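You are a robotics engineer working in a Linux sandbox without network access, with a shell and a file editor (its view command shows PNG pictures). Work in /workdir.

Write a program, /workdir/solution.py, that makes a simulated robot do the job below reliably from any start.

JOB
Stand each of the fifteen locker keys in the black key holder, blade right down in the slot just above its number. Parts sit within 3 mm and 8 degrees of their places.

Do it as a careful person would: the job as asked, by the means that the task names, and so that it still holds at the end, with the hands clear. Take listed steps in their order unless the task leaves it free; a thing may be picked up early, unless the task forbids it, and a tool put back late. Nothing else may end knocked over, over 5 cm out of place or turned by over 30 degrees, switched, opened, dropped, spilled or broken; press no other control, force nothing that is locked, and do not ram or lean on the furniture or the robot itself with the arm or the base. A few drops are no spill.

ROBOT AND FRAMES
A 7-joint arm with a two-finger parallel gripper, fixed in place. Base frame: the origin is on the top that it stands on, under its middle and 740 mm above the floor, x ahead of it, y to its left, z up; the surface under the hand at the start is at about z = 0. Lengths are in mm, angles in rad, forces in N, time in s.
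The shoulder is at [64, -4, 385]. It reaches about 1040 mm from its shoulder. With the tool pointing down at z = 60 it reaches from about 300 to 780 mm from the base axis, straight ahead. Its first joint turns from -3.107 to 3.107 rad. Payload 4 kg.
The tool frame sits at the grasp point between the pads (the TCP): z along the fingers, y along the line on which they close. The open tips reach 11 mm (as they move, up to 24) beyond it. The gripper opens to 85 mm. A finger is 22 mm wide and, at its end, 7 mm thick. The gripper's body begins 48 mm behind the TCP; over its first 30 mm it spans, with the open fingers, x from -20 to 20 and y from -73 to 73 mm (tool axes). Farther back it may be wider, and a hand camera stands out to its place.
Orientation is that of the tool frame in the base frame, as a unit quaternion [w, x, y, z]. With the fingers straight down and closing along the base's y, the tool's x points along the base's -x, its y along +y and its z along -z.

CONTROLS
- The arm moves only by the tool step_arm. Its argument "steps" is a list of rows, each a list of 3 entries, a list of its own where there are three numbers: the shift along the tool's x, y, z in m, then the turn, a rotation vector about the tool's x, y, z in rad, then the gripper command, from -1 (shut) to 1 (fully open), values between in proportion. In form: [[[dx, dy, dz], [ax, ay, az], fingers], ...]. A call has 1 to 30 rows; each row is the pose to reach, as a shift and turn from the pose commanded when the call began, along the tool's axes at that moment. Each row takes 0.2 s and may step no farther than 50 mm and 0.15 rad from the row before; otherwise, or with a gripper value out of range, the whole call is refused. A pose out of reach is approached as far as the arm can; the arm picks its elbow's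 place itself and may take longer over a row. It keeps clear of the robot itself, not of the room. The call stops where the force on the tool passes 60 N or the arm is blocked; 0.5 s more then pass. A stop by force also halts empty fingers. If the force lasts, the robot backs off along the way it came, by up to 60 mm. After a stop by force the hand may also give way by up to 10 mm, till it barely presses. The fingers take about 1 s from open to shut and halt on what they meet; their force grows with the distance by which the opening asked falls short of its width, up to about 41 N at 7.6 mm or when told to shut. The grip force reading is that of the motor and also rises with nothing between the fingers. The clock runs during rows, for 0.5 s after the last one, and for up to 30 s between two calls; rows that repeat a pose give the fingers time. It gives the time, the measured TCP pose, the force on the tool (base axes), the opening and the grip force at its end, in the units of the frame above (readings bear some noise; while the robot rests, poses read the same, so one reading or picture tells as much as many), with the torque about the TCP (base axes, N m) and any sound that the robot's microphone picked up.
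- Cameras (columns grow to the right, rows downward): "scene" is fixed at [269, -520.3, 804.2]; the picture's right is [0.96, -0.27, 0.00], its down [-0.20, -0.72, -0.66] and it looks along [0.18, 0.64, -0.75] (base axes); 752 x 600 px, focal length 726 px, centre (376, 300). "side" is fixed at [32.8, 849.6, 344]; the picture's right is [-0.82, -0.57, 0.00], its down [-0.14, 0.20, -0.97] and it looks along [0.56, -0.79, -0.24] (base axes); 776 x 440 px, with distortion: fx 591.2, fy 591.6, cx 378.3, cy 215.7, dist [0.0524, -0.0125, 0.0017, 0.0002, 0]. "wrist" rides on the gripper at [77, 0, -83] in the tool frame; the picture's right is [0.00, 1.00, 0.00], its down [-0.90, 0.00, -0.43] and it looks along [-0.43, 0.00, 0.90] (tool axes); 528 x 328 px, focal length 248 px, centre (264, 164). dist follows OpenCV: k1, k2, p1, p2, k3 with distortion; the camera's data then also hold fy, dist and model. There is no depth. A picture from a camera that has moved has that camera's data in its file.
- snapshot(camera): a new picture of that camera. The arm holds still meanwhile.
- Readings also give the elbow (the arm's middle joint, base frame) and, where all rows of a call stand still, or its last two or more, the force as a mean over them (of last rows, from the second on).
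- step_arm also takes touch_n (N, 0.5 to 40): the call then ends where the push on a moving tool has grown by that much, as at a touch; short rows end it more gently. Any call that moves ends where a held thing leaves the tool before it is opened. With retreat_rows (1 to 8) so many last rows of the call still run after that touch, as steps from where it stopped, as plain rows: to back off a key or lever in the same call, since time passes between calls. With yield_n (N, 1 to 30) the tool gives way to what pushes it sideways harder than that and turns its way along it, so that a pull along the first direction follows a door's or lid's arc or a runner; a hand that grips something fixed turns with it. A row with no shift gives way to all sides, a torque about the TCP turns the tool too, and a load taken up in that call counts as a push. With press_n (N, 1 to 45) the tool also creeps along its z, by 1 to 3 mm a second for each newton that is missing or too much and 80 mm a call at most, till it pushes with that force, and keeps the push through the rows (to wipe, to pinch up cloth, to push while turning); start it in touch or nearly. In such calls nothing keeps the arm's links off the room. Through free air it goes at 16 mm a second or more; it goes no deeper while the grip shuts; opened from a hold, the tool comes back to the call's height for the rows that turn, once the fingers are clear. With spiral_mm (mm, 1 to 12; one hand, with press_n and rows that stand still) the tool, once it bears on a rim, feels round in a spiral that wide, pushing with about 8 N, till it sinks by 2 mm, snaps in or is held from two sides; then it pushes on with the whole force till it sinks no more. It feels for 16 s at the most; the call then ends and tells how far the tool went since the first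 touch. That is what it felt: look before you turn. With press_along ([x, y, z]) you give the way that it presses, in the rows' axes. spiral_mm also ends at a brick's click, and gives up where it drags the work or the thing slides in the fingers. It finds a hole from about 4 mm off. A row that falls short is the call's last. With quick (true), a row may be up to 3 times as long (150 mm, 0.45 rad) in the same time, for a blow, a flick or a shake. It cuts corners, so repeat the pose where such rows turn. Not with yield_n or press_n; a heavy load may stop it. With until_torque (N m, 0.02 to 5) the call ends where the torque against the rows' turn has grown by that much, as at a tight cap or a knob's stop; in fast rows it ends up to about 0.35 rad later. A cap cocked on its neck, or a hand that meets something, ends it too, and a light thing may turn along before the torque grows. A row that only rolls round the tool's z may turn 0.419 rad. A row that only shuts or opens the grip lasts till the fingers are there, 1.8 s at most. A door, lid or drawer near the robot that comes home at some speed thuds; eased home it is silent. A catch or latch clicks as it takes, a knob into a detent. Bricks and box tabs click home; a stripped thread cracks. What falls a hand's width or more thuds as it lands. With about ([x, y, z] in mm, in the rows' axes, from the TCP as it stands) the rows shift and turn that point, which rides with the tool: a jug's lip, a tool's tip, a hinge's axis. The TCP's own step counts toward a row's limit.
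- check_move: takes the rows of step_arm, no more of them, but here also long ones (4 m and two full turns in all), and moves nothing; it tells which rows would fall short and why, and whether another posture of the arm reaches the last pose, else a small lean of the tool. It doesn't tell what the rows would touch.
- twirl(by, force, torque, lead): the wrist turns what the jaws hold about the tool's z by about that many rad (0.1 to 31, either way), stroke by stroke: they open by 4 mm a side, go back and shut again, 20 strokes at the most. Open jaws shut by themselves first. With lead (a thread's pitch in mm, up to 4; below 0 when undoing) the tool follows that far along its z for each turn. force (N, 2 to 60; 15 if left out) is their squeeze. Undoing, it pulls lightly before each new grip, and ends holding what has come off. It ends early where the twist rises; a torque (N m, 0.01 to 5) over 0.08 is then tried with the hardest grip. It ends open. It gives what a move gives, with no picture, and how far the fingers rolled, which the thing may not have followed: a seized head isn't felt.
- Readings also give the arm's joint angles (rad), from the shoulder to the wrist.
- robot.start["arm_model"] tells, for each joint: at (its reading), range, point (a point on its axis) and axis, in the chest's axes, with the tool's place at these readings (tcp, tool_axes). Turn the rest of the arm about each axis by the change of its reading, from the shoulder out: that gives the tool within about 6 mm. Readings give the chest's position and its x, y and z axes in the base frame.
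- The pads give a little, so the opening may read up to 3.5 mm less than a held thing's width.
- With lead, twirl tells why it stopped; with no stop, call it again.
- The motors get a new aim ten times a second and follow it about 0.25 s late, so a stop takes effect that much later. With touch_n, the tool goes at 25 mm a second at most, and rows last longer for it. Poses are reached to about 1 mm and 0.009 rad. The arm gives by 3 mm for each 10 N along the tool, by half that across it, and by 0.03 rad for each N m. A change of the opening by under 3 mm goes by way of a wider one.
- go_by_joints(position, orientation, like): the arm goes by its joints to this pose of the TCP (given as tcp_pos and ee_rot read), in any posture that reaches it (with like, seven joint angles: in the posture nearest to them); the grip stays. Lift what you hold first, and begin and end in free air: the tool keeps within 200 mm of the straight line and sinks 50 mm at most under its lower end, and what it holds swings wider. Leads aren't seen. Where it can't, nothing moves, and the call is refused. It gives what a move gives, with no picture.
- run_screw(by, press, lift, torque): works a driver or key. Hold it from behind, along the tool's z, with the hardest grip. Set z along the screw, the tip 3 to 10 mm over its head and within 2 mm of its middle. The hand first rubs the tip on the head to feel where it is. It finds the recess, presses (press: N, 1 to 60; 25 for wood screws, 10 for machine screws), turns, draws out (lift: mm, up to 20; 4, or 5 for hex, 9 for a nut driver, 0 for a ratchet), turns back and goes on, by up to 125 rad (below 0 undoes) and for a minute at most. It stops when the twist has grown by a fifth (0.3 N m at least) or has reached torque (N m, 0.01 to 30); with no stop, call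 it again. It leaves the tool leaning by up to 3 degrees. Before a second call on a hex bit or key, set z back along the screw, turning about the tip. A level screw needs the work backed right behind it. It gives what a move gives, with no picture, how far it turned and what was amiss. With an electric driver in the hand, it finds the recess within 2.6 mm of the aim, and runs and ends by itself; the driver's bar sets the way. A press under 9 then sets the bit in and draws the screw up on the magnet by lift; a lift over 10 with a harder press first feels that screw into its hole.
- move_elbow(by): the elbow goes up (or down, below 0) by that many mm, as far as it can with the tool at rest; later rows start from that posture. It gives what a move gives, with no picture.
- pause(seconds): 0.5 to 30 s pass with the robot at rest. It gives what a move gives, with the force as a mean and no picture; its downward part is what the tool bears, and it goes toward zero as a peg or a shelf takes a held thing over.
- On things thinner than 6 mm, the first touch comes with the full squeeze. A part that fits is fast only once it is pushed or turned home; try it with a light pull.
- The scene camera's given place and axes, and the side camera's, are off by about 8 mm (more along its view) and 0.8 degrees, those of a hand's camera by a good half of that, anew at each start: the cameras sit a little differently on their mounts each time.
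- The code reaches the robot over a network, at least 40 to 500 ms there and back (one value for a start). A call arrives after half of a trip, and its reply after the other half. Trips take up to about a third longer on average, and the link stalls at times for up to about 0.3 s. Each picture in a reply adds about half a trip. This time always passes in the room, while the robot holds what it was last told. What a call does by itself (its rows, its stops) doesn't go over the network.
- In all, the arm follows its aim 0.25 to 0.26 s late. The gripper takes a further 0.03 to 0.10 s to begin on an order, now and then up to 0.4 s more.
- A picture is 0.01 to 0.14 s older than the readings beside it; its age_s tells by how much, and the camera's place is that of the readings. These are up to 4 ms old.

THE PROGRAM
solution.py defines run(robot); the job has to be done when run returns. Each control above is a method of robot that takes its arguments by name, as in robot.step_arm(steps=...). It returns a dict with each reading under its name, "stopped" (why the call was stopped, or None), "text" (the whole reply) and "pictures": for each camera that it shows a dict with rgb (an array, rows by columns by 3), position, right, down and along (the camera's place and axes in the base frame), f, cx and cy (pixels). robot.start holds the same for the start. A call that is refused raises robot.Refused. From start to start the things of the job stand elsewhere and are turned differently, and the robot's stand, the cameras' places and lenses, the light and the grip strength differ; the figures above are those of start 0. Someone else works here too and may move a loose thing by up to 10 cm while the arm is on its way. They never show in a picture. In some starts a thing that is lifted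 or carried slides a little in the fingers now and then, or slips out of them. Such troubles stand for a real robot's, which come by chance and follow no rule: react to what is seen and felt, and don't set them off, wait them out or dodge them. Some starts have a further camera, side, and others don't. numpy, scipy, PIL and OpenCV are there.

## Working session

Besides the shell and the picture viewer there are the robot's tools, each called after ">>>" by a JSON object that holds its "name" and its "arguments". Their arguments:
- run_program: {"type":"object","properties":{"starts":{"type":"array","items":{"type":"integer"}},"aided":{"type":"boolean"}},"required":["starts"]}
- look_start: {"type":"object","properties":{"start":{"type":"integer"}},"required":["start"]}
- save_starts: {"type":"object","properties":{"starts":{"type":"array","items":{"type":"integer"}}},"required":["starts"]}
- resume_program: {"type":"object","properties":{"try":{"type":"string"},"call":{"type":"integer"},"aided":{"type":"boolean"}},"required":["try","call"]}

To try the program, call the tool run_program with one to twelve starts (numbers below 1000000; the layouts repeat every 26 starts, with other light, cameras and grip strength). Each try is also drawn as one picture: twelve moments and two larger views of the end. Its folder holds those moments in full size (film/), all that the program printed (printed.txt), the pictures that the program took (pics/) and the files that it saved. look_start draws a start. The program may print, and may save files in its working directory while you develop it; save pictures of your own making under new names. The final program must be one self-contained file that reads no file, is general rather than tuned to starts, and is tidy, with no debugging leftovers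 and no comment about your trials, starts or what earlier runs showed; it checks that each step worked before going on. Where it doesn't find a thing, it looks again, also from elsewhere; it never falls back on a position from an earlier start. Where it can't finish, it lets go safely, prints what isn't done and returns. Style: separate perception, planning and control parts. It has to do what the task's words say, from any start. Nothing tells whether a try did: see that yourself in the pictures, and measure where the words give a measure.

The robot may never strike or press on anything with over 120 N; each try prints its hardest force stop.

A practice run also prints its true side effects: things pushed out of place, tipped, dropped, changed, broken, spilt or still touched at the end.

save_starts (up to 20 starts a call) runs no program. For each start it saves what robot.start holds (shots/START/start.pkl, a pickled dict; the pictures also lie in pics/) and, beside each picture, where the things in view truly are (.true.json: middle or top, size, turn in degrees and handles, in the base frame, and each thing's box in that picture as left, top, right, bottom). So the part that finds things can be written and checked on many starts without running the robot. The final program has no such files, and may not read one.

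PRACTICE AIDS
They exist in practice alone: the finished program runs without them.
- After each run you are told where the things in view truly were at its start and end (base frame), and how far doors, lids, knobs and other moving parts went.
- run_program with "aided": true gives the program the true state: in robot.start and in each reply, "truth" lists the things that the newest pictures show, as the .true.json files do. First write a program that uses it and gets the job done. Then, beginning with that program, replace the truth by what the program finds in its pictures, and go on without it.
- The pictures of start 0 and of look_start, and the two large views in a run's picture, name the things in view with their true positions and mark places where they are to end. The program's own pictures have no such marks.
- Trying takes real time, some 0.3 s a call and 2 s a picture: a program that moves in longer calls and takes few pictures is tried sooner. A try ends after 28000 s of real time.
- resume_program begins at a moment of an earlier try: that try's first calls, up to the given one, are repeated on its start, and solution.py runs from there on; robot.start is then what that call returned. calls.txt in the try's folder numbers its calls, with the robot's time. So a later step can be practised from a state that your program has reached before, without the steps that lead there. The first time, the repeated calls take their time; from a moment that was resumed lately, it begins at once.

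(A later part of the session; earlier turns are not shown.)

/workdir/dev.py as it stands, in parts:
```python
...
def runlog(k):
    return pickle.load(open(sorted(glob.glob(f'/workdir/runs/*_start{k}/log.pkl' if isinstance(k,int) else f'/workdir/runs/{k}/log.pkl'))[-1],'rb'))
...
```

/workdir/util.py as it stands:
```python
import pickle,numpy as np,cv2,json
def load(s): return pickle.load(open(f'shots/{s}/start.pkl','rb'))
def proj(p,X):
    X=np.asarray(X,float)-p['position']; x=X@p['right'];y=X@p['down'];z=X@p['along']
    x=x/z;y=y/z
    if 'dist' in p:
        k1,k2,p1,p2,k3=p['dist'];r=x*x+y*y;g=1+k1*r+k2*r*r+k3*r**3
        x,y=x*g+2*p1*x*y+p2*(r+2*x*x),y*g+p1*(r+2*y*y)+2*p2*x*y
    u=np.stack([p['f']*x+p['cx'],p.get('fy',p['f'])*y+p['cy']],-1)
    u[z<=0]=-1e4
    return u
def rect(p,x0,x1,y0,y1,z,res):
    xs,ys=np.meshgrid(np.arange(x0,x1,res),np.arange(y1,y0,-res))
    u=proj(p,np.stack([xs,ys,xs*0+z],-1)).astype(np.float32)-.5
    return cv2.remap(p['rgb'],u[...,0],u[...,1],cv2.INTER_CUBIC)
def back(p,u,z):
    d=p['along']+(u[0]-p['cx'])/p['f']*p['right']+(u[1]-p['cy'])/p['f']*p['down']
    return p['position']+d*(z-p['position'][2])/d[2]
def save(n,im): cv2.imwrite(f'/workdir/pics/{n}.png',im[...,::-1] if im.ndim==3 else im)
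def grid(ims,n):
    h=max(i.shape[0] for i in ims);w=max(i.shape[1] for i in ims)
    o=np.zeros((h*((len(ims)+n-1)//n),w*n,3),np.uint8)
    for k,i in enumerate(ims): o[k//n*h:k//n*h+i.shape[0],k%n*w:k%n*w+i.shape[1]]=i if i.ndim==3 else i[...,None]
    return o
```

```bash
cd /workdir && cat src/c_plan.py; cat dev.py rep.sh hv.py; ls runs
```

```text
# ======================================================================================
# Planning
# ======================================================================================

HOVER = 55.0  # height over a grasp from which the hand goes straight down
ENTRY = 66.0  # height over its seat at which a key clears the standing ones
AIM = BLADE_LENGTH + 7  # height over its seat at which a key is lined up
PAD_GAP = 1.3  # between the pads' lowest corner and what a key lies on
JAW_SLACK = 12.0  # opening beyond the width of a grasp
RELEASE = 2 * HEAD[0] + 9  # opening that frees a key between its neighbours
STANDING_LEANS = (28, 32, 36, 40, 44)


class Arm:
    """Kinematics of the arm, for whole stacks of postures at once."""

    SWIVELS = np.radians([0, 12, -12, 25, -25, 40, -40, 55, -55, 72, -72])

    def __init__(self, start):
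        model = start["arm_model"]
        chest = make_pose(start["chest position"], np.transpose(start["chest axes"]))
        self.limits = np.array(model["range"]).T
        self.axes = unit(np.array(model["axis"]) @ chest[:3, :3].T)
        self.points = carry(chest, model["point"])
        self.tool = chest @ make_pose(model["tcp"], np.transpose(model["tool_axes"]))
        self.tool, self.points, self.axes = self.forward(-np.array(model["at"]))
        self.shoulder = np.array([*self.points[0, :2], self.points[1, 2]])
        self.upper, self.fore, self.hand = np.diff([*self.points[1::2, 2], self.tool[2, 3]])

    def forward(self, joints):
        """The tool's pose, and a point and the axis of each joint."""
        pose = np.broadcast_to(np.eye(4), joints.shape[:-1] + (4, 4))
        points, axes = [], []
        for point, axis, angle in zip(self.points, self.axes, np.moveaxis(joints, -1, 0)):
            points.append(pose[..., :3, :3] @ point + pose[..., :3, 3])
            axes.append(pose[..., :3, :3] @ axis)
            screw = np.zeros((4, 4))
            screw[:3, :3], screw[:3, 3] = np.cross(np.eye(3), axis), np.cross(point, axis)
            angle = np.asarray(angle)[..., None, None]
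            pose = pose @ (np.eye(4) + np.sin(angle) * screw + (1 - np.cos(angle)) * (screw @ screw))
        return pose @ self.tool, np.stack(points, -2), np.stack(axes, -2)

    def settle(self, joints, targets, rounds=3):
        """Draws postures onto their target poses. Returns them and which of them arrived."""
        for remaining in range(rounds, -1, -1):
            tools, points, axes = self.forward(joints)
            twist = np.cross(tools[:, :3, :3], targets[:, :3, :3], axis=1).sum(2) / 2
            error = np.concatenate([(targets - tools)[:, :3, 3] / 300, twist], 1)
            if not remaining:
                return joints, norm(error, axis=1) < 0.004
            effects = np.concatenate([np.cross(axes, tools[:, None, :3, 3] - points) / 300, axes], 2)
            damped = effects.transpose(0, 2, 1) @ effects + 1e-3 * np.eye(6)
            joints = joints + (effects @ np.linalg.solve(damped, error[..., None]))[..., 0].clip(-0.4, 0.4)

    def place(self, joints, positions):
        """Draws the tool to some positions with the wrist's joints kept as they are."""
        joints = joints.copy()
        for _ in range(6):
            tools, points, axes = self.forward(joints)
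            effects = np.cross(axes, tools[:, None, :3, 3] - points)[:, :4]
            damped = effects.transpose(0, 2, 1) @ effects + 900 * np.eye(3)
            steps = effects @ np.linalg.solve(damped, (positions - tools[:, :3, 3])[..., None])
            joints[:, :4] += steps[..., 0].clip(-0.3, 0.3)
        return joints

    def postures(self, targets):
        """For each target pose, one posture per place of the elbow and bend of the wrist, and its cost."""
        swivels = np.tile(np.repeat(self.SWIVELS, 2), len(targets))
        bends = np.resize([1.0, -1.0], len(swivels))
        each = np.repeat(targets, 2 * len(self.SWIVELS), axis=0)
        wrist = each[:, :3, 3] - self.hand * each[:, :3, 2] - self.shoulder
        span = norm(wrist, axis=1, keepdims=True)
        line = wrist / span
        up = unit((0, 0, 1) - line * line[:, 2:])
        out = np.cos(swivels)[:, None] * up + np.sin(swivels)[:, None] * np.cross(line, up)
        rise = np.arccos(np.clip((self.upper ** 2 + span ** 2 - self.fore ** 2) / (2 * self.upper * span), -1, 1))
        upper = np.cos(rise) * line + np.sin(rise) * out
        fore = unit(wrist - self.upper * upper)
        ahead = np.where((upper * wrist)[:, :2].sum(1) < 0, -1, 1)
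        joints = np.zeros((len(each), 7))
        joints[:, 0] = np.arctan2(ahead * upper[:, 1], ahead * upper[:, 0])
        joints[:, 1] = ahead * np.arccos(upper[:, 2].clip(-1, 1))
        frame = Rotation.from_euler("ZY", joints[:, :2])
        fore = frame.apply(fore, inverse=True)
        joints[:, 2], joints[:, 3] = -np.arctan2(fore[:, 1], fore[:, 0]), np.arccos(fore[:, 2].clip(-1, 1))
        frame = frame * Rotation.from_euler("ZY", joints[:, 2:4] * (-1, 1))
        rest = frame.inv().as_matrix() @ each[:, :3, :3] @ self.tool[:3, :3].T
        joints[:, 4] = -np.arctan2(bends * rest[:, 1, 2], bends * rest[:, 0, 2])
        joints[:, 5] = bends * np.arccos(rest[:, 2, 2].clip(-1, 1))
        joints[:, 6] = -np.arctan2(bends * rest[:, 2, 1], -bends * rest[:, 2, 0])
        valid = self.leeway(joints).min(1) > 0.05
        joints[valid], valid[valid.copy()] = self.settle(joints[valid], each[valid])
        leeway = self.leeway(joints)
        cost = (0.7 * swivels ** 2 + 6 * np.maximum(0.4 - leeway, 0).sum(1)
                + 4 * np.maximum(0.45 - np.abs(joints[:, 5]), 0))
        cost[~valid | (leeway.min(1) < 0.1) | (joints[:, 3] < 0.25)] = np.inf
        return joints.reshape(len(targets), -1, 7), cost.reshape(len(targets), -1)

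    def leeway(self, joints):
        return np.minimum(joints - self.limits[0], self.limits[1] - joints)


def travel(one, other):
    """The cost of going from one posture to another."""
    steps = np.abs(one - other)
    return 0.5 * steps.max(-1) + 0.1 * steps.sum(-1)


def carrying(one, other):
    """The same with a key in the hand, when the wrist cannot bend over to its other side."""
    return np.where(one[..., 5] * other[..., 5] > 0, 1.5 * travel(one, other), np.inf)


def surface_points(pose, half, spacing):
    lines = [np.linspace(-1, 1, int(np.ceil(2 * size / spacing)) + 1) for size in half]
    points = np.array(list(product(*lines)))
    return carry(pose, points[np.abs(points).max(1) == 1] * half)


def box_distance(points, pose, half):
    outside = np.abs((points - pose[:3, 3]) @ pose[:3, :3]) - half
    return norm(np.maximum(outside, 0), axis=-1) + np.minimum(outside.max(-1), 0)


@dataclass
class Grasp:
    """The tool's pose in a key's frame, and the width between the jaws."""
    tool: np.ndarray
    width: float
    cost: float = 0.0


def pinch(spin, lean, middle, width, cost):
    """A grasp with the pads' lowest corner just over the bench and their end `middle` off centre."""
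    end = shift(y=middle, z=PAD_GAP + 11 * abs(np.sin(np.radians(lean))) - HEAD[2])
    down = turn("x", 180 - lean) @ turn("z", -90)
    return Grasp(turn("z", spin) @ end @ down @ shift(z=-tip_reach(width)), width, cost)


def centred(held, grasp):
    """A key's pose in the tool frame once the jaws have drawn it square and to their middle."""
    offset = held[:3, 3] - inv(grasp.tool)[:3, 3]
    return shift(offset[0], 0, offset[2]) @ inv(grasp.tool)


def standing_grasps():
    """Grasps that leave the blade and the foot of the head free to go into the holder."""
    return [pinch(0, lean, 11 * np.cos(np.radians(lean)) - 10.5, 2 * HEAD[0], abs(lean - 36) / 25)
            for lean in STANDING_LEANS]


def shifting_grasps():
    """Grasps that will do to lay a key elsewhere: across its head, or from its top to a shoulder."""
    grasps = []
    for lean in range(-64, 41, 8):
        tilt, cost = np.radians(abs(lean)), (lean / 45) ** 2
        grasps += [pinch(spin, lean, -9 * np.sign(lean) * np.cos(tilt) * min(tilt / 0.6, 1), 2 * HEAD[0], cost)
                   for spin in (0, 180)]
        corner = BLADE[0] + 2 + (HEAD[2] + BLADE[2] - PAD_GAP) * np.tan(tilt)
        beside_blade = np.copysign(corner + 11 * np.cos(tilt), -lean)
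        grasps += [pinch(spin, lean, beside_blade, 2 * HEAD[1], cost + 1.5) for spin in (90, -90)]
    return grasps


@dataclass
class Transfer:
    """How to take a key and where to bring it, with the postures for hovering over both places."""
    grasp: Grasp
    take_joints: np.ndarray
    goal: np.ndarray
    goal_joints: np.ndarray
    into_holder: bool
    cost: float


def inspection_pose(holder, seat):
    """Where a held key is looked at over its slot: with no label of its colour behind it."""
    backward = seat[:3, 2] @ holder[:3, 1] > 0
    return shift(z=AIM + 5 * backward) @ seat @ shift(z=-41 * backward)


class Planner:
    """Chooses views, grasps and routes that the arm can reach without touching anything."""

    LINK_RADIUS = 58.0

    def __init__(self, arm, world):
        self.arm, self.world = arm, world

    def hand_balls(self, opening, held=None):
        """Centres and radii of balls that wrap the hand and a held key, in the tool frame."""
        def block(low, high):
            return surface_points(*box(np.eye(4), low, high), 16)

        knuckle = opening / 2 + 40
        groups = [(surface_points(*part, 7), 0) for part in finger_boxes(opening)]
        groups += [(block((-16, -knuckle, -56), (16, knuckle, -40)), 3), (block((-18, -70, -88), (18, 70, -58)), 4),
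                   (block((-51, -17, -120), (-32, 17, -84)), 5), (block((40, -44, -160), (76, 44, -143)), 8),
                   (carry(self.world.mount, [(0, 0, -15)]), 24), ([(0, 0, -z) for z in range(115, 240, 20)], 47)]
        if held is not None:
            groups += [(surface_points(*part, 8), 0) for part in key_boxes(held)]
        return (np.concatenate([points for points, _ in groups]),
                np.concatenate([np.full(len(points), radius) for points, radius in groups]))

    def hand_clearance(self, tools, opening, obstacles, held=None, enough=25.0):
        """For each tool pose, the room round the hand, and the height of its lowest point over the bench."""
        centres, radii = self.hand_balls(opening, held)
        centres = carry(tools, centres)
        undersides = centres[..., 2] - radii
        room = np.full(undersides.shape, enough)
        for pose, half in obstacles:
            near = box_distance(tools[:, :3, 3] - 110 * tools[:, :3, 2], pose, half) < 200 + enough
            near = near[:, None] & (undersides < box_corners(pose, half)[:, 2].max() + enough)
            room[near] = np.minimum(room[near], box_distance(centres[near], pose, half) - radii[near.nonzero()[1]])
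        return room.min(1), undersides.min(1) - self.world.bench

    def arm_clearance(self, joints):
        """For each posture, the room round the arm's links."""
        tools, points, _ = self.arm.forward(joints)
        shoulder, elbow, wrist = (points[:, index, None] for index in (1, 3, 5))
        shares = np.linspace(0, 1, 6)[:, None]
        upper = shoulder + shares * (elbow - shoulder)
        hand = wrist + shares * (tools[:, None, :3, 3] - wrist)
        links = np.concatenate([upper[:, 3:], elbow + shares * (wrist - elbow), hand[:, 1:2]], 1)
        room = [box_distance(links, *fixture).min(1) for fixture in self.world.fixtures()]
        room.append(links[..., 2].min(1) - 85)
        room.append(norm(upper[:, :, None] - hand[:, None], axis=-1).min((1, 2)) - 100)
        return np.min(room, 0) - self.LINK_RADIUS

    def reach(self, strokes, opening, obstacles, least=2.0):
        """Postures for the first pose of each stroke, a short run of tool poses, and the cost of the run."""
        strokes = np.asarray(strokes)
        joints, first_cost = self.arm.postures(strokes[:, 0])
        cost = np.where(np.isfinite(first_cost), 0.0, np.inf)
        for index in range(strokes.shape[1] - 1, -1, -1):
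            alive = np.flatnonzero(np.isfinite(cost).any(1))
            if not len(alive):
                break
            room, height = self.hand_clearance(strokes[alive, index], opening, obstacles)
            postures, extra = self.arm.postures(strokes[alive, index]) if index else (joints[alive], first_cost[alive])
            extra += np.where((room < least) | (height < 0.5), np.inf, 0.2 * np.maximum(9 - room, 0))[:, None]
            extra[np.abs(postures - joints[alive]).max(2) > 0.7] = np.inf
            usable = np.isfinite(extra + cost[alive])
            room = self.arm_clearance(postures[usable])
            extra[usable] += np.where(room < 8, np.inf, 0.02 * np.maximum(40 - room, 0))
            cost[alive] += extra
        return joints, cost / np.sqrt(strokes.shape[1])

    def view(self, now, target, sights, spins=range(0, 360, 30)):
        """A posture that shows a target to the wrist camera, or None.

        A sight is the camera's distance, its bearing from the target in the holder frame, its slant
        from the vertical and a cost; a spin is the turn of the picture against the holder's numbers.
        """
        at_target = make_pose(target, self.world.holder[:3, :3])
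        options = list(product(sights, spins))
        tools = np.array([at_target @ turn("z", bearing) @ turn("y", slant) @ turn("z", spin - bearing)
                          @ shift(z=distance) @ turn("x", 180 - 9) @ inv(self.world.mount)
                          for (distance, bearing, slant, _), spin in options])
        joints, cost = self.reach(tools[:, None], 70, self.world.obstacles(), least=15)
        cost += np.array([sight[3] for sight, _ in options])[:, None] + travel(joints, now)
        cost[tools[:, 2, 3] < self.world.bench + 70] = np.inf
        best = np.unravel_index(cost.argmin(), cost.shape)
        return joints[best] if np.isfinite(cost[best]) else None

    def take(self, poses, grasps, obstacles):
        """Hovering postures and costs for pairs of a key's pose and a grasp of one width."""
        strokes = [[shift(z=HOVER) @ pose @ grasp.tool, pose @ grasp.tool] for pose, grasp in zip(poses, grasps)]
        joints, cost = self.reach(strokes, grasps[0].width + JAW_SLACK, obstacles)
        return joints, cost + np.array([[grasp.cost] for grasp in grasps])

    def insert(self, number, grasps, obstacles):
        """For each grasp: the seats, the postures over them and the costs of putting a key in its slot."""
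        seats = [seat_of(self.world.holder, number, backward) for backward in (False, True)]
        strokes = [[pose @ grasp.tool for pose in (shift(z=ENTRY) @ seat, inspection_pose(self.world.holder, seat), seat)]
                   for grasp in grasps for seat in seats]
        joints, cost = self.reach(strokes, RELEASE, obstacles)
        cost[1::2] += 4
        return np.repeat(seats, cost.shape[1], 0), joints.reshape(len(grasps), -1, 7), cost.reshape(len(grasps), -1)

    def can_seat(self, now, seat, held):
        """Whether the arm can bring a key, as it sits in the fingers, from over its slot down to its seat."""
        tools = np.array([inspection_pose(self.world.holder, seat), seat]) @ inv(held)
        joints, arrived = self.arm.settle(np.array([now, now]), tools, 6)
        room = self.hand_clearance(tools, RELEASE, self.world.obstacles())[0]
        return arrived.all() and min(self.arm.leeway(joints).min(), self.arm_clearance(joints).min(), room.min()) > 0

    def to_holder(self, now, number):
        """The transfer that stands a loose key in its slot in one grasp, or None."""
        grasps, obstacles = standing_grasps(), self.world.obstacles(without=number)
        take_joints, take_cost = self.take([self.world.loose[number]] * len(grasps), grasps, obstacles)
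        if not np.isfinite(take_cost).any():
            return None
        seats, seat_joints, seat_cost = self.insert(number, grasps, obstacles)
        cost = ((take_cost + travel(take_joints, now))[:, :, None] + seat_cost[:, None]
                + carrying(take_joints[:, :, None], seat_joints[:, None]))
        way, first, second = np.unravel_index(cost.argmin(), cost.shape)
        if not np.isfinite(cost.min()):
            return None
        return Transfer(grasps[way], take_joints[way, first], seats[second], seat_joints[way, second], True, cost.min())

    def free_patches(self, near, obstacles, count=12):
        """Places on the bench with room round them, well within reach and not far from a given one."""
        (left, front), (right, back) = WORKPLACE
        places = carry(self.world.holder, [(x, y, HEAD[2] - HOLDER_HEIGHT)
                                           for x in range(left, right, 30) for y in range(front, back, 30)])
        room = np.min([box_distance(places, *obstacle) for obstacle in obstacles], 0)
        radius = norm((places - self.arm.shoulder)[:, :2], axis=1)
        cost = norm(places - near, axis=1) + 3 * np.maximum(np.abs(radius - 470) - 90, 0) - 5 * room.clip(0, 80)
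        chosen = []
        for index in np.argsort(cost):
            if len(chosen) < count and room[index] > 50 and all(norm(places[index] - other) > 70 for other in chosen):
                chosen.append(places[index])
        return chosen

    def lay(self, number, near, obstacles):
        """Flat poses from which a key can go to its slot, with the postures that take it and their costs."""
        grasps = standing_grasps()
        _, seat_joints, seat_cost = self.insert(number, grasps, obstacles)
        seat_cost = seat_cost + np.array([[grasp.cost] for grasp in grasps])
        way = seat_cost.min(1).argmin()
        poses = np.array([shift(*place) @ turn("z", spin)
                          for place in self.free_patches(near, obstacles) for spin in range(0, 360, 30)])
        joints, cost = self.take(poses, [grasps[way]] * len(poses), obstacles)
        cost += (seat_cost[way] + carrying(joints[:, :, None], seat_joints[way])).min(2)
        usable = np.isfinite(cost).any(1)
        return poses[usable], joints[usable], cost[usable]

    def to_bench(self, now, number):
        """The transfer that lays a loose key where it can be taken for its slot, or None."""
        pose, obstacles = self.world.loose[number], self.world.obstacles(without=number)
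        takes, every = [], shifting_grasps()
        for width in {grasp.width for grasp in every}:
            grasps = [grasp for grasp in every if grasp.width == width]
            joints, cost = self.take([pose] * len(grasps), grasps, obstacles)
            takes += [take for take in zip(grasps, joints, cost + travel(joints, now)) if np.isfinite(take[2]).any()]
        takes.sort(key=lambda take: take[2].min())
        return self.lay_down(number, pose[:3, 3], takes[:3], obstacles) if takes else None

    def put_down(self, now, number, grasp):
        """The transfer that lays a key which is already in the hand on the bench, or None."""
        near = self.arm.forward(now)[0][:3, 3]
        return self.lay_down(number, near, [(grasp, now[None], np.zeros(1))], self.world.obstacles())

    def lay_down(self, number, near, takes, obstacles):
        """The best way to the bench from some takes, each a grasp with its postures and their costs."""
        poses, next_joints, next_cost = self.lay(number, near, obstacles)
        transfers = []
        for grasp, take_joints, take_cost in takes if len(poses) else ():
            joints, cost = self.take(poses, [grasp] * len(poses), obstacles)
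            cost += (next_cost[:, None] + travel(joints[:, :, None], next_joints[:, None])).min(2) - grasp.cost
            cost = cost[..., None] + take_cost + carrying(joints[:, :, None], take_joints)
            place, second, first = np.unravel_index(cost.argmin(), cost.shape)
            if np.isfinite(cost.min()):
                transfers.append(Transfer(grasp, take_joints[first], poses[place], joints[place, second], False, cost.min()))
        return min(transfers, key=lambda transfer: transfer.cost, default=None)

    def route(self, start, goal, opening, held=None):
        """Postures by which the arm gets from one posture to another in free air, or None."""
        obstacles = self.world.obstacles()

        def spare(joints, tools):
            room, height = self.hand_clearance(tools, opening, obstacles, held)
            bend = np.ones(len(joints)) if held is None else joints[:, 5] * np.sign(goal[5]) - 0.25
            return np.stack([room - 18, height - 45, self.arm_clearance(joints) - 20,
                             100 * self.arm.leeway(joints).min(1) - 5, 100 * bend], 1)

        ends = np.array([start, goal])
        end_tools = self.arm.forward(ends)[0]
        end_spare = np.minimum(spare(ends, end_tools) - 3, 0)

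        def is_free(one, other):
            """Whether a leg is free, be it run evenly in the joints or along a straight line."""
            joints = np.linspace(one, other, 3 + int(norm(other - one) / 0.05))
            curved = self.arm.forward(joints)[0]
            straight = curved.copy()
            straight[:, :3, 3] = np.linspace(curved[0, :3, 3], curved[-1, :3, 3], len(joints))
            for tools in (curved, straight):
                away = norm(tools[:, None, :3, 3] - end_tools[:, :3, 3], axis=-1)
                if (spare(joints, tools) < np.minimum(end_spare + 0.1 * away[..., None], 0).min(1)).any():
                    return False
            return True

        for path in self.paths(start, goal):
            legs = self.in_legs(path, np.inf if held is None else 1.0)
            if all(map(is_free, [start, *legs], legs)):
                return legs
        return None

    def paths(self, start, goal):
        """Ever more roundabout chains of postures, first those that keep the tool low and on a direct way."""
        ends = self.arm.forward(np.array([start, goal]))[0][:, :3, 3]
        if self.strays(start, goal) < 1:
            yield np.array([start, goal])
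        legs = 2 + int(np.abs(goal - start).max() / 1.3)
        few, many = np.arange(1, legs) / legs, np.linspace(0.05, 0.95, legs + 1)
        for lift, shares, outward in product((0, 25, 50, 80, 130, 220), (few, many), (0, 70, 160)):
            joints = start + shares[:, None] * (goal - start)
            targets = self.arm.forward(joints)[0]
            away = unit((targets[:, :3, 3] - self.arm.shoulder) * (1, 1, 0)) * np.sin(np.pi * shares)[:, None]
            targets[:, :3, 3] = ends[0] + shares[:, None] * (ends[1] - ends[0]) + outward * away + (0, 0, lift)
            yield np.array([start, *self.arm.settle(joints, targets, 6)[0], goal])
            yield np.array([start, *self.arm.place(joints, targets[:, :3, 3]), goal])
        random = np.random.default_rng(0)
        for spread in np.linspace(0.0, 1.0, 100):
            joints = np.array([start, (start + goal) / 2 + random.normal(0, spread, 7), goal])
            joints[:, 1] -= random.uniform(0, 0.5, 3)
            yield np.array([start, *joints, goal])

    def strays(self, start, goal):
        """How far a move by the joints takes the tool off the straight line, as a share of what is welcome."""
        places = self.arm.forward(np.linspace(start, goal, 15))[0][:, :3, 3]
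        aside = norm(places - np.linspace(places[0], places[-1], 15), axis=1).max()
        return max(aside / 110, (places[[0, -1], 2].min() - places[:, 2].min()) / 35)

    def in_legs(self, path, longest):
        """The postures of a path after its first, with more between them where a leg is long or strays."""
        legs = []
        for start, goal in zip(path, path[1:]):
            short = np.abs(goal - start).max() < longest and self.strays(start, goal) < 1
            legs += [goal] if short else self.in_legs([start, (start + goal) / 2, goal], longest)
        return legs
exec(''.join(open(f'/workdir/src/{n}.py').read() for n in ('a_base','b_see','c_plan')))
from util import load,save,grid
from lay import truth,N
import pickle,time,sys
np.set_printoptions(precision=2,suppress=True,linewidth=170)
def tp(r):
    w,x,y,z=r['ee_rot'];return make_pose(r['tcp_pos'],Rotation.from_quat([x,y,z,w]).as_matrix())
def d6(a,b):
    s=inv(a)@b;return np.r_[s[:3,3],np.degrees(Rotation.from_matrix(s[:3,:3]).as_rotvec())]
def truekeys(s):
    T=truth(s%26);return {n:shift(*(t:=T[f'locker {N[n-1]} key'])['centre'])@turn('z',t['yaw'])@shift(y=12) for n in NUMBERS}
import glob
def runlog(k):
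    return pickle.load(open(sorted(glob.glob(f'/workdir/runs/*_start{k}/log.pkl' if isinstance(k,int) else f'/workdir/runs/{k}/log.pkl'))[-1],'rb'))
def vw(e): return View(e['pic'],e['tool'],e['world']['mount'],e['opening']) if e['cam']=='wrist' else View(e['pic'])
def wd(e):
    w=dict(e['world']);w['things']=[Thing(**t) for t in w['things']];return World(**w)
def sheet(k,idx,n=3,name='a',z=1):
    L=runlog(k)['log'];ims=[]
    for i in idx:
        im=cv2.resize(np.array(L[i]['pic']['rgb']),None,fx=z,fy=z,interpolation=cv2.INTER_CUBIC);cv2.putText(im,str(i),(5,20),0,.7,(0,255,0),2);ims.append(im)
    save(name,grid(ims,n))
import re
def inhand(run):
    """(entry, number, prints, index) for first in-hand looks"""
    R=runlog(run);d=sorted(glob.glob(f'/workdir/runs/*_start{run}' if isinstance(run,int) else f'/workdir/runs/{run}'))[-1]
    ls=open((glob.glob(d+'/dbg.txt')+[d+'/printed.txt'])[0]).read().split('\n');first=False
    for a,b in zip(ls,ls[1:]):
        if a.startswith('refind'): first=True
        if b.startswith('fit_head') and 'pic' in a:
            i=int(re.search(r'pic(\d+)',a)[1]);e=R['log'][i]
            if first and e['held'] is not None: yield e,int(re.search(r'\((\d+)',b)[1]),R['prints'],i
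            first=False
#!/bin/sh
for k in "$@"; do P=$(ls /workdir/runs/$(printf %03d $k)_*/printed.txt); echo "== $P $(grep real $P)"; grep -nE '^Key|REFUSED|CRASH|Error|None|heard|ot done|^All' $P | cut -c1-190; done
from dev import *
def show(items,n=4,z=4,name='a'):
    ims=[]
    for k,i,num in items:
        e=runlog(k)['log'][i];v=vw(e);K=v.tool@e['held'] if e['held'] is not None else e['world']['standing'][num]
        c=v.project(K[:3,3]).astype(int);lo=np.maximum(c-(50,40),0)
        im=np.array(e['pic']['rgb'])[lo[1]:lo[1]+85,lo[0]:lo[0]+100];im=cv2.resize((255*(im/255)**.7).astype(np.uint8),None,fx=z,fy=z,interpolation=cv2.INTER_CUBIC)
        def dr(p,col): cv2.polylines(im,[cv2.convexHull(((p-lo+.5)*z).astype(np.int32))],True,col)
        dr(head_outline(v,K),(0,255,255))
        for b in v.blobs():
            if b.colour==colour_of(num): dr(sharp_outline(v,b),(255,0,255))
        cv2.putText(im,f'{k} {i}',(5,15),0,.5,(0,255,0));ims.append(im)
    save(name,grid(ims,n))
if __name__=='__main__': show(eval(sys.argv[1]))
003_start12
004_start0
005_start0
006_start0
007_start0
008_start0
009_start1
009_start12
009_start2
009_start3
```

```bash
cd /workdir && ls runs/009_start2 && (cat runs/009_start2/dbg.txt 2>/dev/null || cat runs/009_start2/printed.txt) | cut -c1-170 | sed -n 30,130p
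```

```text
calls.txt
film
film.png
log.pkl
pics
printed.txt
solution.py
  [30] pic9 wrist
update_world ([1, 2, 3, 4, 5, 6, 8, 9, 10, 11, 13, 14, 15], [(1, [-261.0, 171.0, -25.0])])
  [31] go_b t55.5 p[685.8 251.9  98.6] f[0.8 1.3 0.8] w85.4 dq 0.00 
  [33] pic10 wrist
update_world ([1, 2, 3, 4, 5, 6, 8, 9, 10, 11, 12, 13, 14, 15], [(1, [-261.0, 171.0, -25.0])])
  [34] go_b t59.3 p[789.3  94.   97.6] f[-0.5 -0.4 -0.3] w85.4 dq 0.03 
  [36] pic11 wrist
update_world ([1, 2, 3, 4, 5, 6, 7, 8, 9, 10, 11, 12, 13, 14, 15], [])
plan KEY 1 holder w28.0 spin-0 lean32 cost4.7 at[ 109.05 -230.19  -26.  ]
  [37] step t62.3 p[789.2  94.4  98.1] f[-0.3  0.1 -0.4] w39.7  
  [38] go_b t64.8 p[618.1 120.3  92.7] f[ 0.8 -0.4  0.5] w39.7 dq 0.01 
  [39] go_b t67.3 p[447.3 146.   87.4] f[-0.2 -0.3 -0.2] w39.7 dq 0.01 
  [40] go_b t70.0 p[277.4 172.3  82.5] f[ 1.1 -0.2  0.7] w39.7 dq 0.01 
  [42] pic12 wrist
refind_key (1, array([ 0.09, -0.58,  0.  ,  0.  ,  0.  , -0.3 ]), np.float64(0.91))
update_world ([1, 2, 3, 4, 5, 6, 7, 8, 9, 10, 11, 12, 13, 14, 15], [])
  [43] step t74.2 p[276.7 171.8  26.5] f[ 0.3 -1.2  0.5] w39.7  
  [44] step t75.0 p[275.9 173.2  27.7] f[ 1.5 -0.4 -1.1] w39.7  
  [45] step t76.2 p[275.9 173.2  27.7] f[ 0.2 -0.9  0. ] w28.1  
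  [46] step t77.5 p[275.4 171.2  84. ] f[ 0.7 -0.6 -0.1] w28.1  
  [47] go_b t80.3 p[384.4 159.7  97.5] f[ 0.6  0.1 -0.5] w28.1 dq 0.02 
  [48] go_b t82.7 p[494.9 148.7 111.2] f[ 0.3 -0.1 -1.1] w28.1 dq 0.03 
  [49] go_b t85.8 p[603.4 136.8 124.6] f[ 0.6 -0.5 -0.5] w28.1 dq 0.03 
  [50] step t87.8 p[603.  137.2  88.2] f[-0.8  0.1 -0.2] w28.1  
  [52] pic13 wrist
fit_head (1, array([ 0.56,  0.13,  0.07,  0.41, -1.64,  1.68]))
  [53] step t89.9 p[603.5 137.   85.3] f[-0.8  0.1 -1. ] w28.1  
  [54] step t92.7 p[602.9 136.3  57.5] f[-0.6  0.   0.9] w28.1  STOP stopped in row 10: the force on the tool changed by as much as was asked; the commanded pose now lies
   seat err [-0.7  -0.54 -0.22]
  [55] step t93.7 p[604.1 135.9  57.5] f[-0.3 -0.3 -0.5] w37.2  
  [56] step t95.2 p[603.  138.2 124.6] f[-0.5  0.1  0.9] w37.2  
  [58] pic14 wrist
fit_head (1, array([ 0.33, -2.87, -0.83,  0.64,  0.76,  0.01]))
plan KEY 2 holder w28.0 spin-0 lean28 cost5.7 at[-157.75 -142.07  -26.  ]
  [59] step t97.7 p[603.1 138.3 124.4] f[-0.3  0.5  0.8] w40.0  
  [60] go_b t100.3 p[576.4 190.1 110.6] f[ 0.4  0.9 -0.3] w40.0 dq 0.01 
  [61] go_b t102.0 p[549.9 240.9  96.5] f[0.2 0.9 0. ] w40.0 dq 0.02 
  [62] go_b t103.9 p[523.4 292.   82.5] f[0.4 0.9 0.2] w40.0 dq 0.01 
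  [64] pic15 wrist
refind_key (2, array([ 0.2 , -0.15,  0.  ,  0.  ,  0.  , -0.21]), np.float64(0.94))
update_world ([2, 3, 4, 5, 6, 7, 8, 9, 10, 11, 12, 13, 14, 15], [])
  [65] step t108.2 p[523.2 291.9  28.2] f[-0.6 -0.5  0. ] w40.0  
  [66] step t109.4 p[523.1 292.   28.1] f[-0.3  0.3  0. ] w27.9  
  [67] step t110.7 p[523.1 291.   83.9] f[ 0.5 -0.3 -0.5] w27.9  
  [68] go_b t113.0 p[538.4 226.6 122.3] f[ 0.2  0.6 -0.1] w27.9 dq 0.02 
  [69] go_b t114.7 p[551.8 163.7 135.4] f[ 0.7 -1.  -0.7] w27.9 dq 0.02 
  [70] go_b t117.5 p[567.  100.4 123.1] f[ 0.3  0.8 -0.2] w27.9 dq 0.02 
  [71] step t119.5 p[568.   99.9  88. ] f[-0.2 -0.1 -0.3] w27.9  
  [73] pic16 wrist
fit_head (2, array([0.07, 0.96, 0.36, 1.63, 0.28, 0.41]))
  [74] step t121.4 p[567.9  99.9  85.4] f[-1.   0.3 -0.8] w27.9  
  [75] step t124.3 p[566.7 100.8  57.4] f[ 0.2 -0.5  0.8] w27.9  STOP stopped in row 10: the force on the tool changed by as much as was asked; the commanded pose now lie
   seat err [-0.34  0.3   0.15]
  [76] step t125.4 p[566.4 100.6  57. ] f[ 0.3  0.5 -0.4] w37.3  
  [77] step t127.0 p[566.6 102.6 125. ] f[-0.6  0.7 -0.3] w37.3  
  [79] pic17 wrist
fit_head (2, array([ 0.03, -2.75, -1.03,  0.85, -0.03,  0.25]))
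plan KEY 3 holder w28.0 spin-0 lean36 cost7.0 at[-207.54 -102.22  -26.  ]
  [80] step t129.5 p[566.7 102.6 124.7] f[-0.7  0.1  1. ] w40.0  
  [81] go_b t132.8 p[574.3 168.5 135.2] f[-0.4 -0.4 -0.5] w40.0 dq 0.02 
  [82] go_b t135.0 p[582.1 234.1 121.1] f[-0.3 -0.2 -0.6] w40.0 dq 0.01 
  [83] go_b t137.5 p[589.1 298.4  82.1] f[-0.1  0.3  0.5] w40.0 dq 0.01 
  [85] pic18 wrist
refind_key (3, array([ 0.09, -0.72,  0.  ,  0.  ,  0.  ,  0.21]), np.float64(0.91))
update_world ([3, 4, 5, 6, 7, 8, 9, 10, 11, 12, 13, 14, 15], [])
  [86] step t141.7 p[589.6 298.3  27.5] f[-0.3  0.3  0. ] w40.0  
  [87] step t142.4 p[588.4 299.8  27. ] f[ 0.6  1.2 -0.2] w40.0  
  [88] step t143.6 p[588.5 299.7  27.1] f[0.7 0.4 0.4] w28.1  
  [89] step t145.0 p[588.4 300.5  81.7] f[-0.7 -0.3 -1. ] w28.1  
  [90] go_b t146.4 p[585.5 288.7 108.6] f[ 0.3  0.3 -0.4] w28.1 dq 0.01 
  [91] go_b t148.3 p[568.5 217.7 122.4] f[0.3 0.3 0.5] w28.1 dq 0.01 
  [92] go_b t150.4 p[550.6 146.7 136.1] f[0.1 0.7 0. ] w28.1 dq 0.04 
  [93] go_b t152.9 p[533.   75.8 148.6] f[ 0.4 -0.4  0.9] w28.1 dq 0.06 
  [94] go_b t154.2 p[530.6  63.8 125.1] f[-0.2  0.  -0.5] w28.1 dq 0.02 
  [95] step t156.2 p[531.2  62.7  90. ] f[ 0.   0.  -0.6] w28.1  
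  [97] pic19 wrist
fit_head (3, array([ 0.58,  2.41,  0.76,  1.07, -1.35,  2.9 ]))
  [98] step t158.4 p[530.9  60.7  85.1] f[ 0.4 -1.   0.6] w28.1  
  [99] step t159.8 p[530.6  61.7  79. ] f[-0.7  0.3  0.1] w28.1  STOP stopped in row 4: the force on the tool changed by as much as was asked; the commanded pose now lies
   seat err [-0.3  -0.77 22.5 ]
  [100] step t160.6 p[530.9  61.8  88.3] f[-0.2  0.5 -0.1] w28.1  
  [101] step t161.4 p[531.1  61.9  87.9] f[ 0.1  1.  -0.7] w28.1  
  [103] pic20 wrist
fit_head (3, array([-0.09, -0.68, -0.35,  0.42, -0.02,  0.31]))
  [104] step t163.3 p[531.7  62.9  85.8] f[ 0.5  0.5 -0.9] w28.1  
  [105] step t164.6 p[531.3  62.   80.4] f[-0.4  0.7  0.3] w28.1  STOP stopped in row 4: the force on the tool changed by as much as was asked; the commanded pose now lie
   seat err [ 0.7  -0.56 23.08]
  [106] step t165.4 p[530.9  64.6  88.1] f[-0.1 -0.1 -0.1] w28.1  
  [107] step t166.2 p[530.8  64.7  87.9] f[-0.2  0.8 -0.4] w28.1  
  [109] pic21 wrist
fit_head (3, array([ 0.15,  0.53,  0.37, -1.01, -0.11,  0.18]))
  [110] step t168.1 p[531.3  63.2  83.8] f[-0.4 -0.3 -0.3] w28.1  
  [111] step t169.5 p[529.6  61.9  78.2] f[-1.2 -1.7  1.8] w28.1  STOP stopped in row 4: the force on the tool changed by as much as was asked; the commanded pose now lie
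   seat err [-1.2  -0.57 21.76]
  [112] step t170.4 p[532.2  63.   87.5] f[ 0.9 -0.8 -1.3] w28.1  
Key 3: the key does not go into its slot
  [113] step t171.5 p[532.3  64.1 120.1] f[ 0.1 -0.5 -0.1] w28.1  
  [114] go_b t173.0 p[528.8  85.9 118.4] f[0.  1.9 0.2] w28.1 dq 0.02 
  [115] go_b t176.1 p[505.4 211.8 106.8] f[ 0.8 -0.2 -0.2] w28.1 dq 0.02 
  [116] go_b t178.6 p[481.9 337.9  94.8] f[-0.5 -0.1 -0.2] w28.1 dq 0.02 
  [117] go_b t180.9 p[458.8 464.   83.1] f[ 0.2  0.2 -0.3] w28.1 dq 0.03 
```

```bash
cd /workdir && grep -nE 'STOP|^Key|heard|sound' runs/009_start*/printed.txt | cut -c1-230 | grep -v 'touch' | head -40; grep -h 'seat err' runs/009_start*/printed.txt | head -60 | tr '\n' ' '
```

```text
runs/009_start1/printed.txt:141:  [128] step t243.1 p[602.4  62.2  82.6] f[ 0.   0.4 -0.1] w27.9  STOP stopped in row 4: the force on the tool changed by as much as was asked; the commanded pose now lies on the row's line, as far 
runs/009_start1/printed.txt:147:Key 3: the key does not show in the fingers
runs/009_start12/printed.txt:137:  [125] step t231.6 p[ 379.8 -281.9   79.5] f[ 0.2 -0.2 -0.2] w27.9  STOP stopped in row 4: the force on the tool changed by as much as was asked; the commanded pose now lies on the row's line, as 
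runs/009_start12/printed.txt:143:Key 4: the key does not show in the fingers
runs/009_start12/printed.txt:173:  [157] step t293.5 p[ 382.4 -333.1   63.4] f[ 1.4 -0.9 -4.4] w27.9  STOP stopped in row 10: the force on the tool changed by as much as was asked; the commanded pose now lies on the row's line, as
runs/009_start12/printed.txt:179:Key 5: the key does not show in the fingers
runs/009_start2/printed.txt:57:  [54] step t92.7 p[602.9 136.3  57.5] f[-0.6  0.   0.9] w28.1  STOP stopped in row 10: the force on the tool changed by as much as was asked; the commanded pose now lies on the row's line, as far al
runs/009_start2/printed.txt:81:  [75] step t124.3 p[566.7 100.8  57.4] f[ 0.2 -0.5  0.8] w27.9  STOP stopped in row 10: the force on the tool changed by as much as was asked; the commanded pose now lies on the row's line, as far a
runs/009_start2/printed.txt:108:  [99] step t159.8 p[530.6  61.7  79. ] f[-0.7  0.3  0.1] w28.1  STOP stopped in row 4: the force on the tool changed by as much as was asked; the commanded pose now lies on the row's line, as far a
runs/009_start2/printed.txt:115:  [105] step t164.6 p[531.3  62.   80.4] f[-0.4  0.7  0.3] w28.1  STOP stopped in row 4: the force on the tool changed by as much as was asked; the commanded pose now lies on the row's line, as far 
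runs/009_start2/printed.txt:122:  [111] step t169.5 p[529.6  61.9  78.2] f[-1.2 -1.7  1.8] w28.1  STOP stopped in row 4: the force on the tool changed by as much as was asked; the commanded pose now lies on the row's line, as far 
runs/009_start2/printed.txt:125:Key 3: the key does not go into its slot
runs/009_start2/printed.txt:147:Key 4: the key slipped out of the fingers
runs/009_start2/printed.txt:148:  [132] step t203.6 p[421.5 280.1  83.5] f[-0.3  0.1  0.2] w0.2  STOP stopped in row 1: the held thing left the tool; the commanded pose is now the measured one
runs/009_start2/printed.txt:171:  [153] step t241.0 p[455.6 -11.8  79.5] f[-0.9 -1.9 -0.7] w28.2  STOP stopped in row 4: the force on the tool changed by as much as was asked; the commanded pose now lies on the row's line, as far 
runs/009_start2/printed.txt:180:Key 5: the key has slid too far in the fingers
runs/009_start2/printed.txt:223:  [199] step t311.3 p[565.  175.9  79.1] f[-2.8  0.5 -0.6] w28.0  STOP stopped in row 5: the force on the tool changed by as much as was asked; the commanded pose now lies on the row's line, as far 
runs/009_start2/printed.txt:250:  [222] step t344.2 p[447.2 389.   36.3] f[ 0.2 -0.4  1.2] w30.3  STOP stopped in row 5: the force on the tool changed by as much as was asked; the commanded pose now lies on the row's line, as far 
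runs/009_start2/printed.txt:534:  [474] step t748.8 p[377.3  70.1  60.6] f[-0.7 -0.3  0. ] w27.9  STOP stopped in row 10: the force on the tool changed by as much as was asked; the commanded pose now lies on the row's line, as far
runs/009_start2/printed.txt:587:  [521] step t823.9 p[493.8  26.5  59.8] f[ 0.1 -0.6  1.2] w27.7  STOP stopped in row 10: the force on the tool changed by as much as was asked; the commanded pose now lies on the row's line, as far
runs/009_start3/printed.txt:79:  [76] step t133.8 p[ 574.2 -330.5   81. ] f[-0.3 -0.2 -0.5] w27.9  STOP stopped in row 5: the force on the tool changed by as much as was asked; the commanded pose now lies on the row's line, as far
runs/009_start3/printed.txt:86:  [82] step t139.1 p[ 574.5 -329.6   78.2] f[-0.4 -0.5  0.2] w27.9  STOP stopped in row 5: the force on the tool changed by as much as was asked; the commanded pose now lies on the row's line, as far
runs/009_start3/printed.txt:93:  [88] step t145.8 p[ 573.9 -329.2   58.1] f[0.4 2.9 2.3] w27.9  STOP stopped in row 11: the force on the tool changed by as much as was asked; the commanded pose now lies on the row's line, as far a
runs/009_start3/printed.txt:133:  [123] step t197.0 p[ 522.5 -328.7   79.7] f[ 0.4  0.4 -0.8] w27.8  STOP stopped in row 5: the force on the tool changed by as much as was asked; the commanded pose now lies on the row's line, as f
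runs/009_start3/printed.txt:165:  [151] step t240.2 p[ 470.4 -330.4   59.2] f[0.2 0.8 0.6] w28.2  STOP stopped in row 11: the force on the tool changed by as much as was asked; the commanded pose now lies on the row's line, as far
runs/009_start3/printed.txt:189:Key 4: the key does not show in the fingers
runs/009_start3/printed.txt:218:Key 5: the key does not show in the fingers
runs/009_start3/printed.txt:293:  [265] step t441.0 p[ 522.9 -274.7   60.9] f[-0.9 -0.1  1.3] w28.0  STOP stopped in row 11: the force on the tool changed by as much as was asked; the commanded pose now lies on the row's line, as 
runs/009_start3/printed.txt:363:  [327] step t542.1 p[ 418.3 -274.3   59.4] f[0.6 0.1 0.3] w28.0  STOP stopped in row 11: the force on the tool changed by as much as was asked; the commanded pose now lies on the row's line, as far
runs/009_start3/printed.txt:573:  [512] step t837.9 p[ 418.4 -330.3   62.7] f[ 0.9  0.8 -0.4] w28.0  STOP stopped in row 11: the force on the tool changed by as much as was asked; the commanded pose now lies on the row's line, as 
runs/009_start3/printed.txt:600:  [536] step t876.4 p[ 365.3 -332.    61. ] f[-0.7  0.8  1.4] w28.0  STOP stopped in row 11: the force on the tool changed by as much as was asked; the commanded pose now lies on the row's line, as 
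   seat err [ 0.06 -0.48 -1.24]    seat err [0.1  0.02 0.84]    seat err [ 0.49 -0.01 24.06]    seat err [-0.66  0.43 -1.51]    seat err [-0.18  0.4  -1.26]    seat err [ 0.22  0.45 -1.13]    seat err [-0.96 -0.68 23.69]    seat err [-0.38 -0.15  4.38]    seat err [-0.7  -0.54 -0.22]    seat err [-0.34  0.3   0.15]    seat err [-0.3  -0.77 22.5 ]    seat err [ 0.7  -0.56 23.08]    seat err [-1.2  -0.57 21.76]    seat err [-0.84 -1.26 21.05]    seat err [ 0.47 -0.64 19.38]    seat err [ 0.36 -0.08 -0.86]    seat err [-0.47 -0.19 -1.69]    seat err [ 0.91  0.13 -1.4 ]    seat err [ 0.78 -0.32 -1.69]    seat err [ 0.32 -0.82 -1.33]    seat err [ 0.16 -0.24 -1.45]    seat err [ 0.22 -0.58 -1.67]    seat err [ 0.23 -0.99 -0.96]    seat err [ 0.37  0.04 -1.05]    seat err [ 0.24 -0.16  0.22]    seat err [-0.11 -0.42 -0.62]    seat err [-0.24  0.14  0.41]    seat err [-0.38 -0.33 -0.74]    seat err [-0.05 -0.41 22.47]    seat err [ 0.2   0.43 19.7 ]    seat err [-0.38  0.77 -0.52]    seat err [ 0.34  0.84 21.58]    seat err [-0.2  -0.06 -0.18]    seat err [0.16 0.39 0.29]    seat err [ 0.03  0.36 -0.67]    seat err [ 0.5  -0.2   0.92]    seat err [-0.03 -0.42 -0.02]    seat err [ 0.11 -0.71  0.28]    seat err [ 0.31 -0.24 -0.66]    seat err [ 0.04 -0.63 -0.96]    seat err [ 0.16 -0.34  0.09]    seat err [-0.01 -0.38 -0.7 ]    seat err [-0.14 -0.37 -1.3 ]    seat err [-0.09 -0.27 -1.33]    seat err [0.19 0.6  2.86]    seat err [-0.81  0.07  1.6 ] 
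```

```bash
cd /workdir && grep -n -B1 'fit_head' runs/009_start12/printed.txt | cut -c1-120 | head -20; python3 -c "
from dev import *
ims=[]
for k,idx in ((2,(13,14,-2,-1)),(12,(12,13,14,15))):
    L=runlog(k)['log']
    for i in idx:
        im=np.array(L[i]['pic']['rgb']).copy();cv2.putText(im,f'{k} {i}',(5,20),0,.7,(0,255,0),2);ims.append(im)
save('a',grid(ims,2))"
```

```text
57-  [55] pic12 wrist
58:fit_head (1, array([ 0.58, -4.6 , -0.51, -1.07,  0.21,  1.52]))
--
60-  [58] pic13 wrist
61:fit_head (1, array([-0.01, -0.28, -0.11, -0.19, -0.04,  0.07]))
--
67-  [64] pic14 wrist
68:fit_head (1, array([  0.36,   2.33,  -8.87, -61.48,   0.78,   1.34]))
--
84-  [79] pic16 wrist
85:fit_head (2, array([ 0.66, -0.86, -0.13,  0.76, -0.67,  1.52]))
--
91-  [85] pic17 wrist
92:fit_head (2, array([ -0.22,   4.73,  -9.63, -66.82,  -0.07,   0.18]))
--
109-  [101] pic19 wrist
110:fit_head (3, array([ 0.3 ,  0.15, -0.69,  0.42, -0.05, -0.  ]))
--
116-  [107] pic20 wrist
117:fit_head (3, array([  0.22,   4.87,  -8.48, -60.76,  -0.6 ,   0.1 ]))
```

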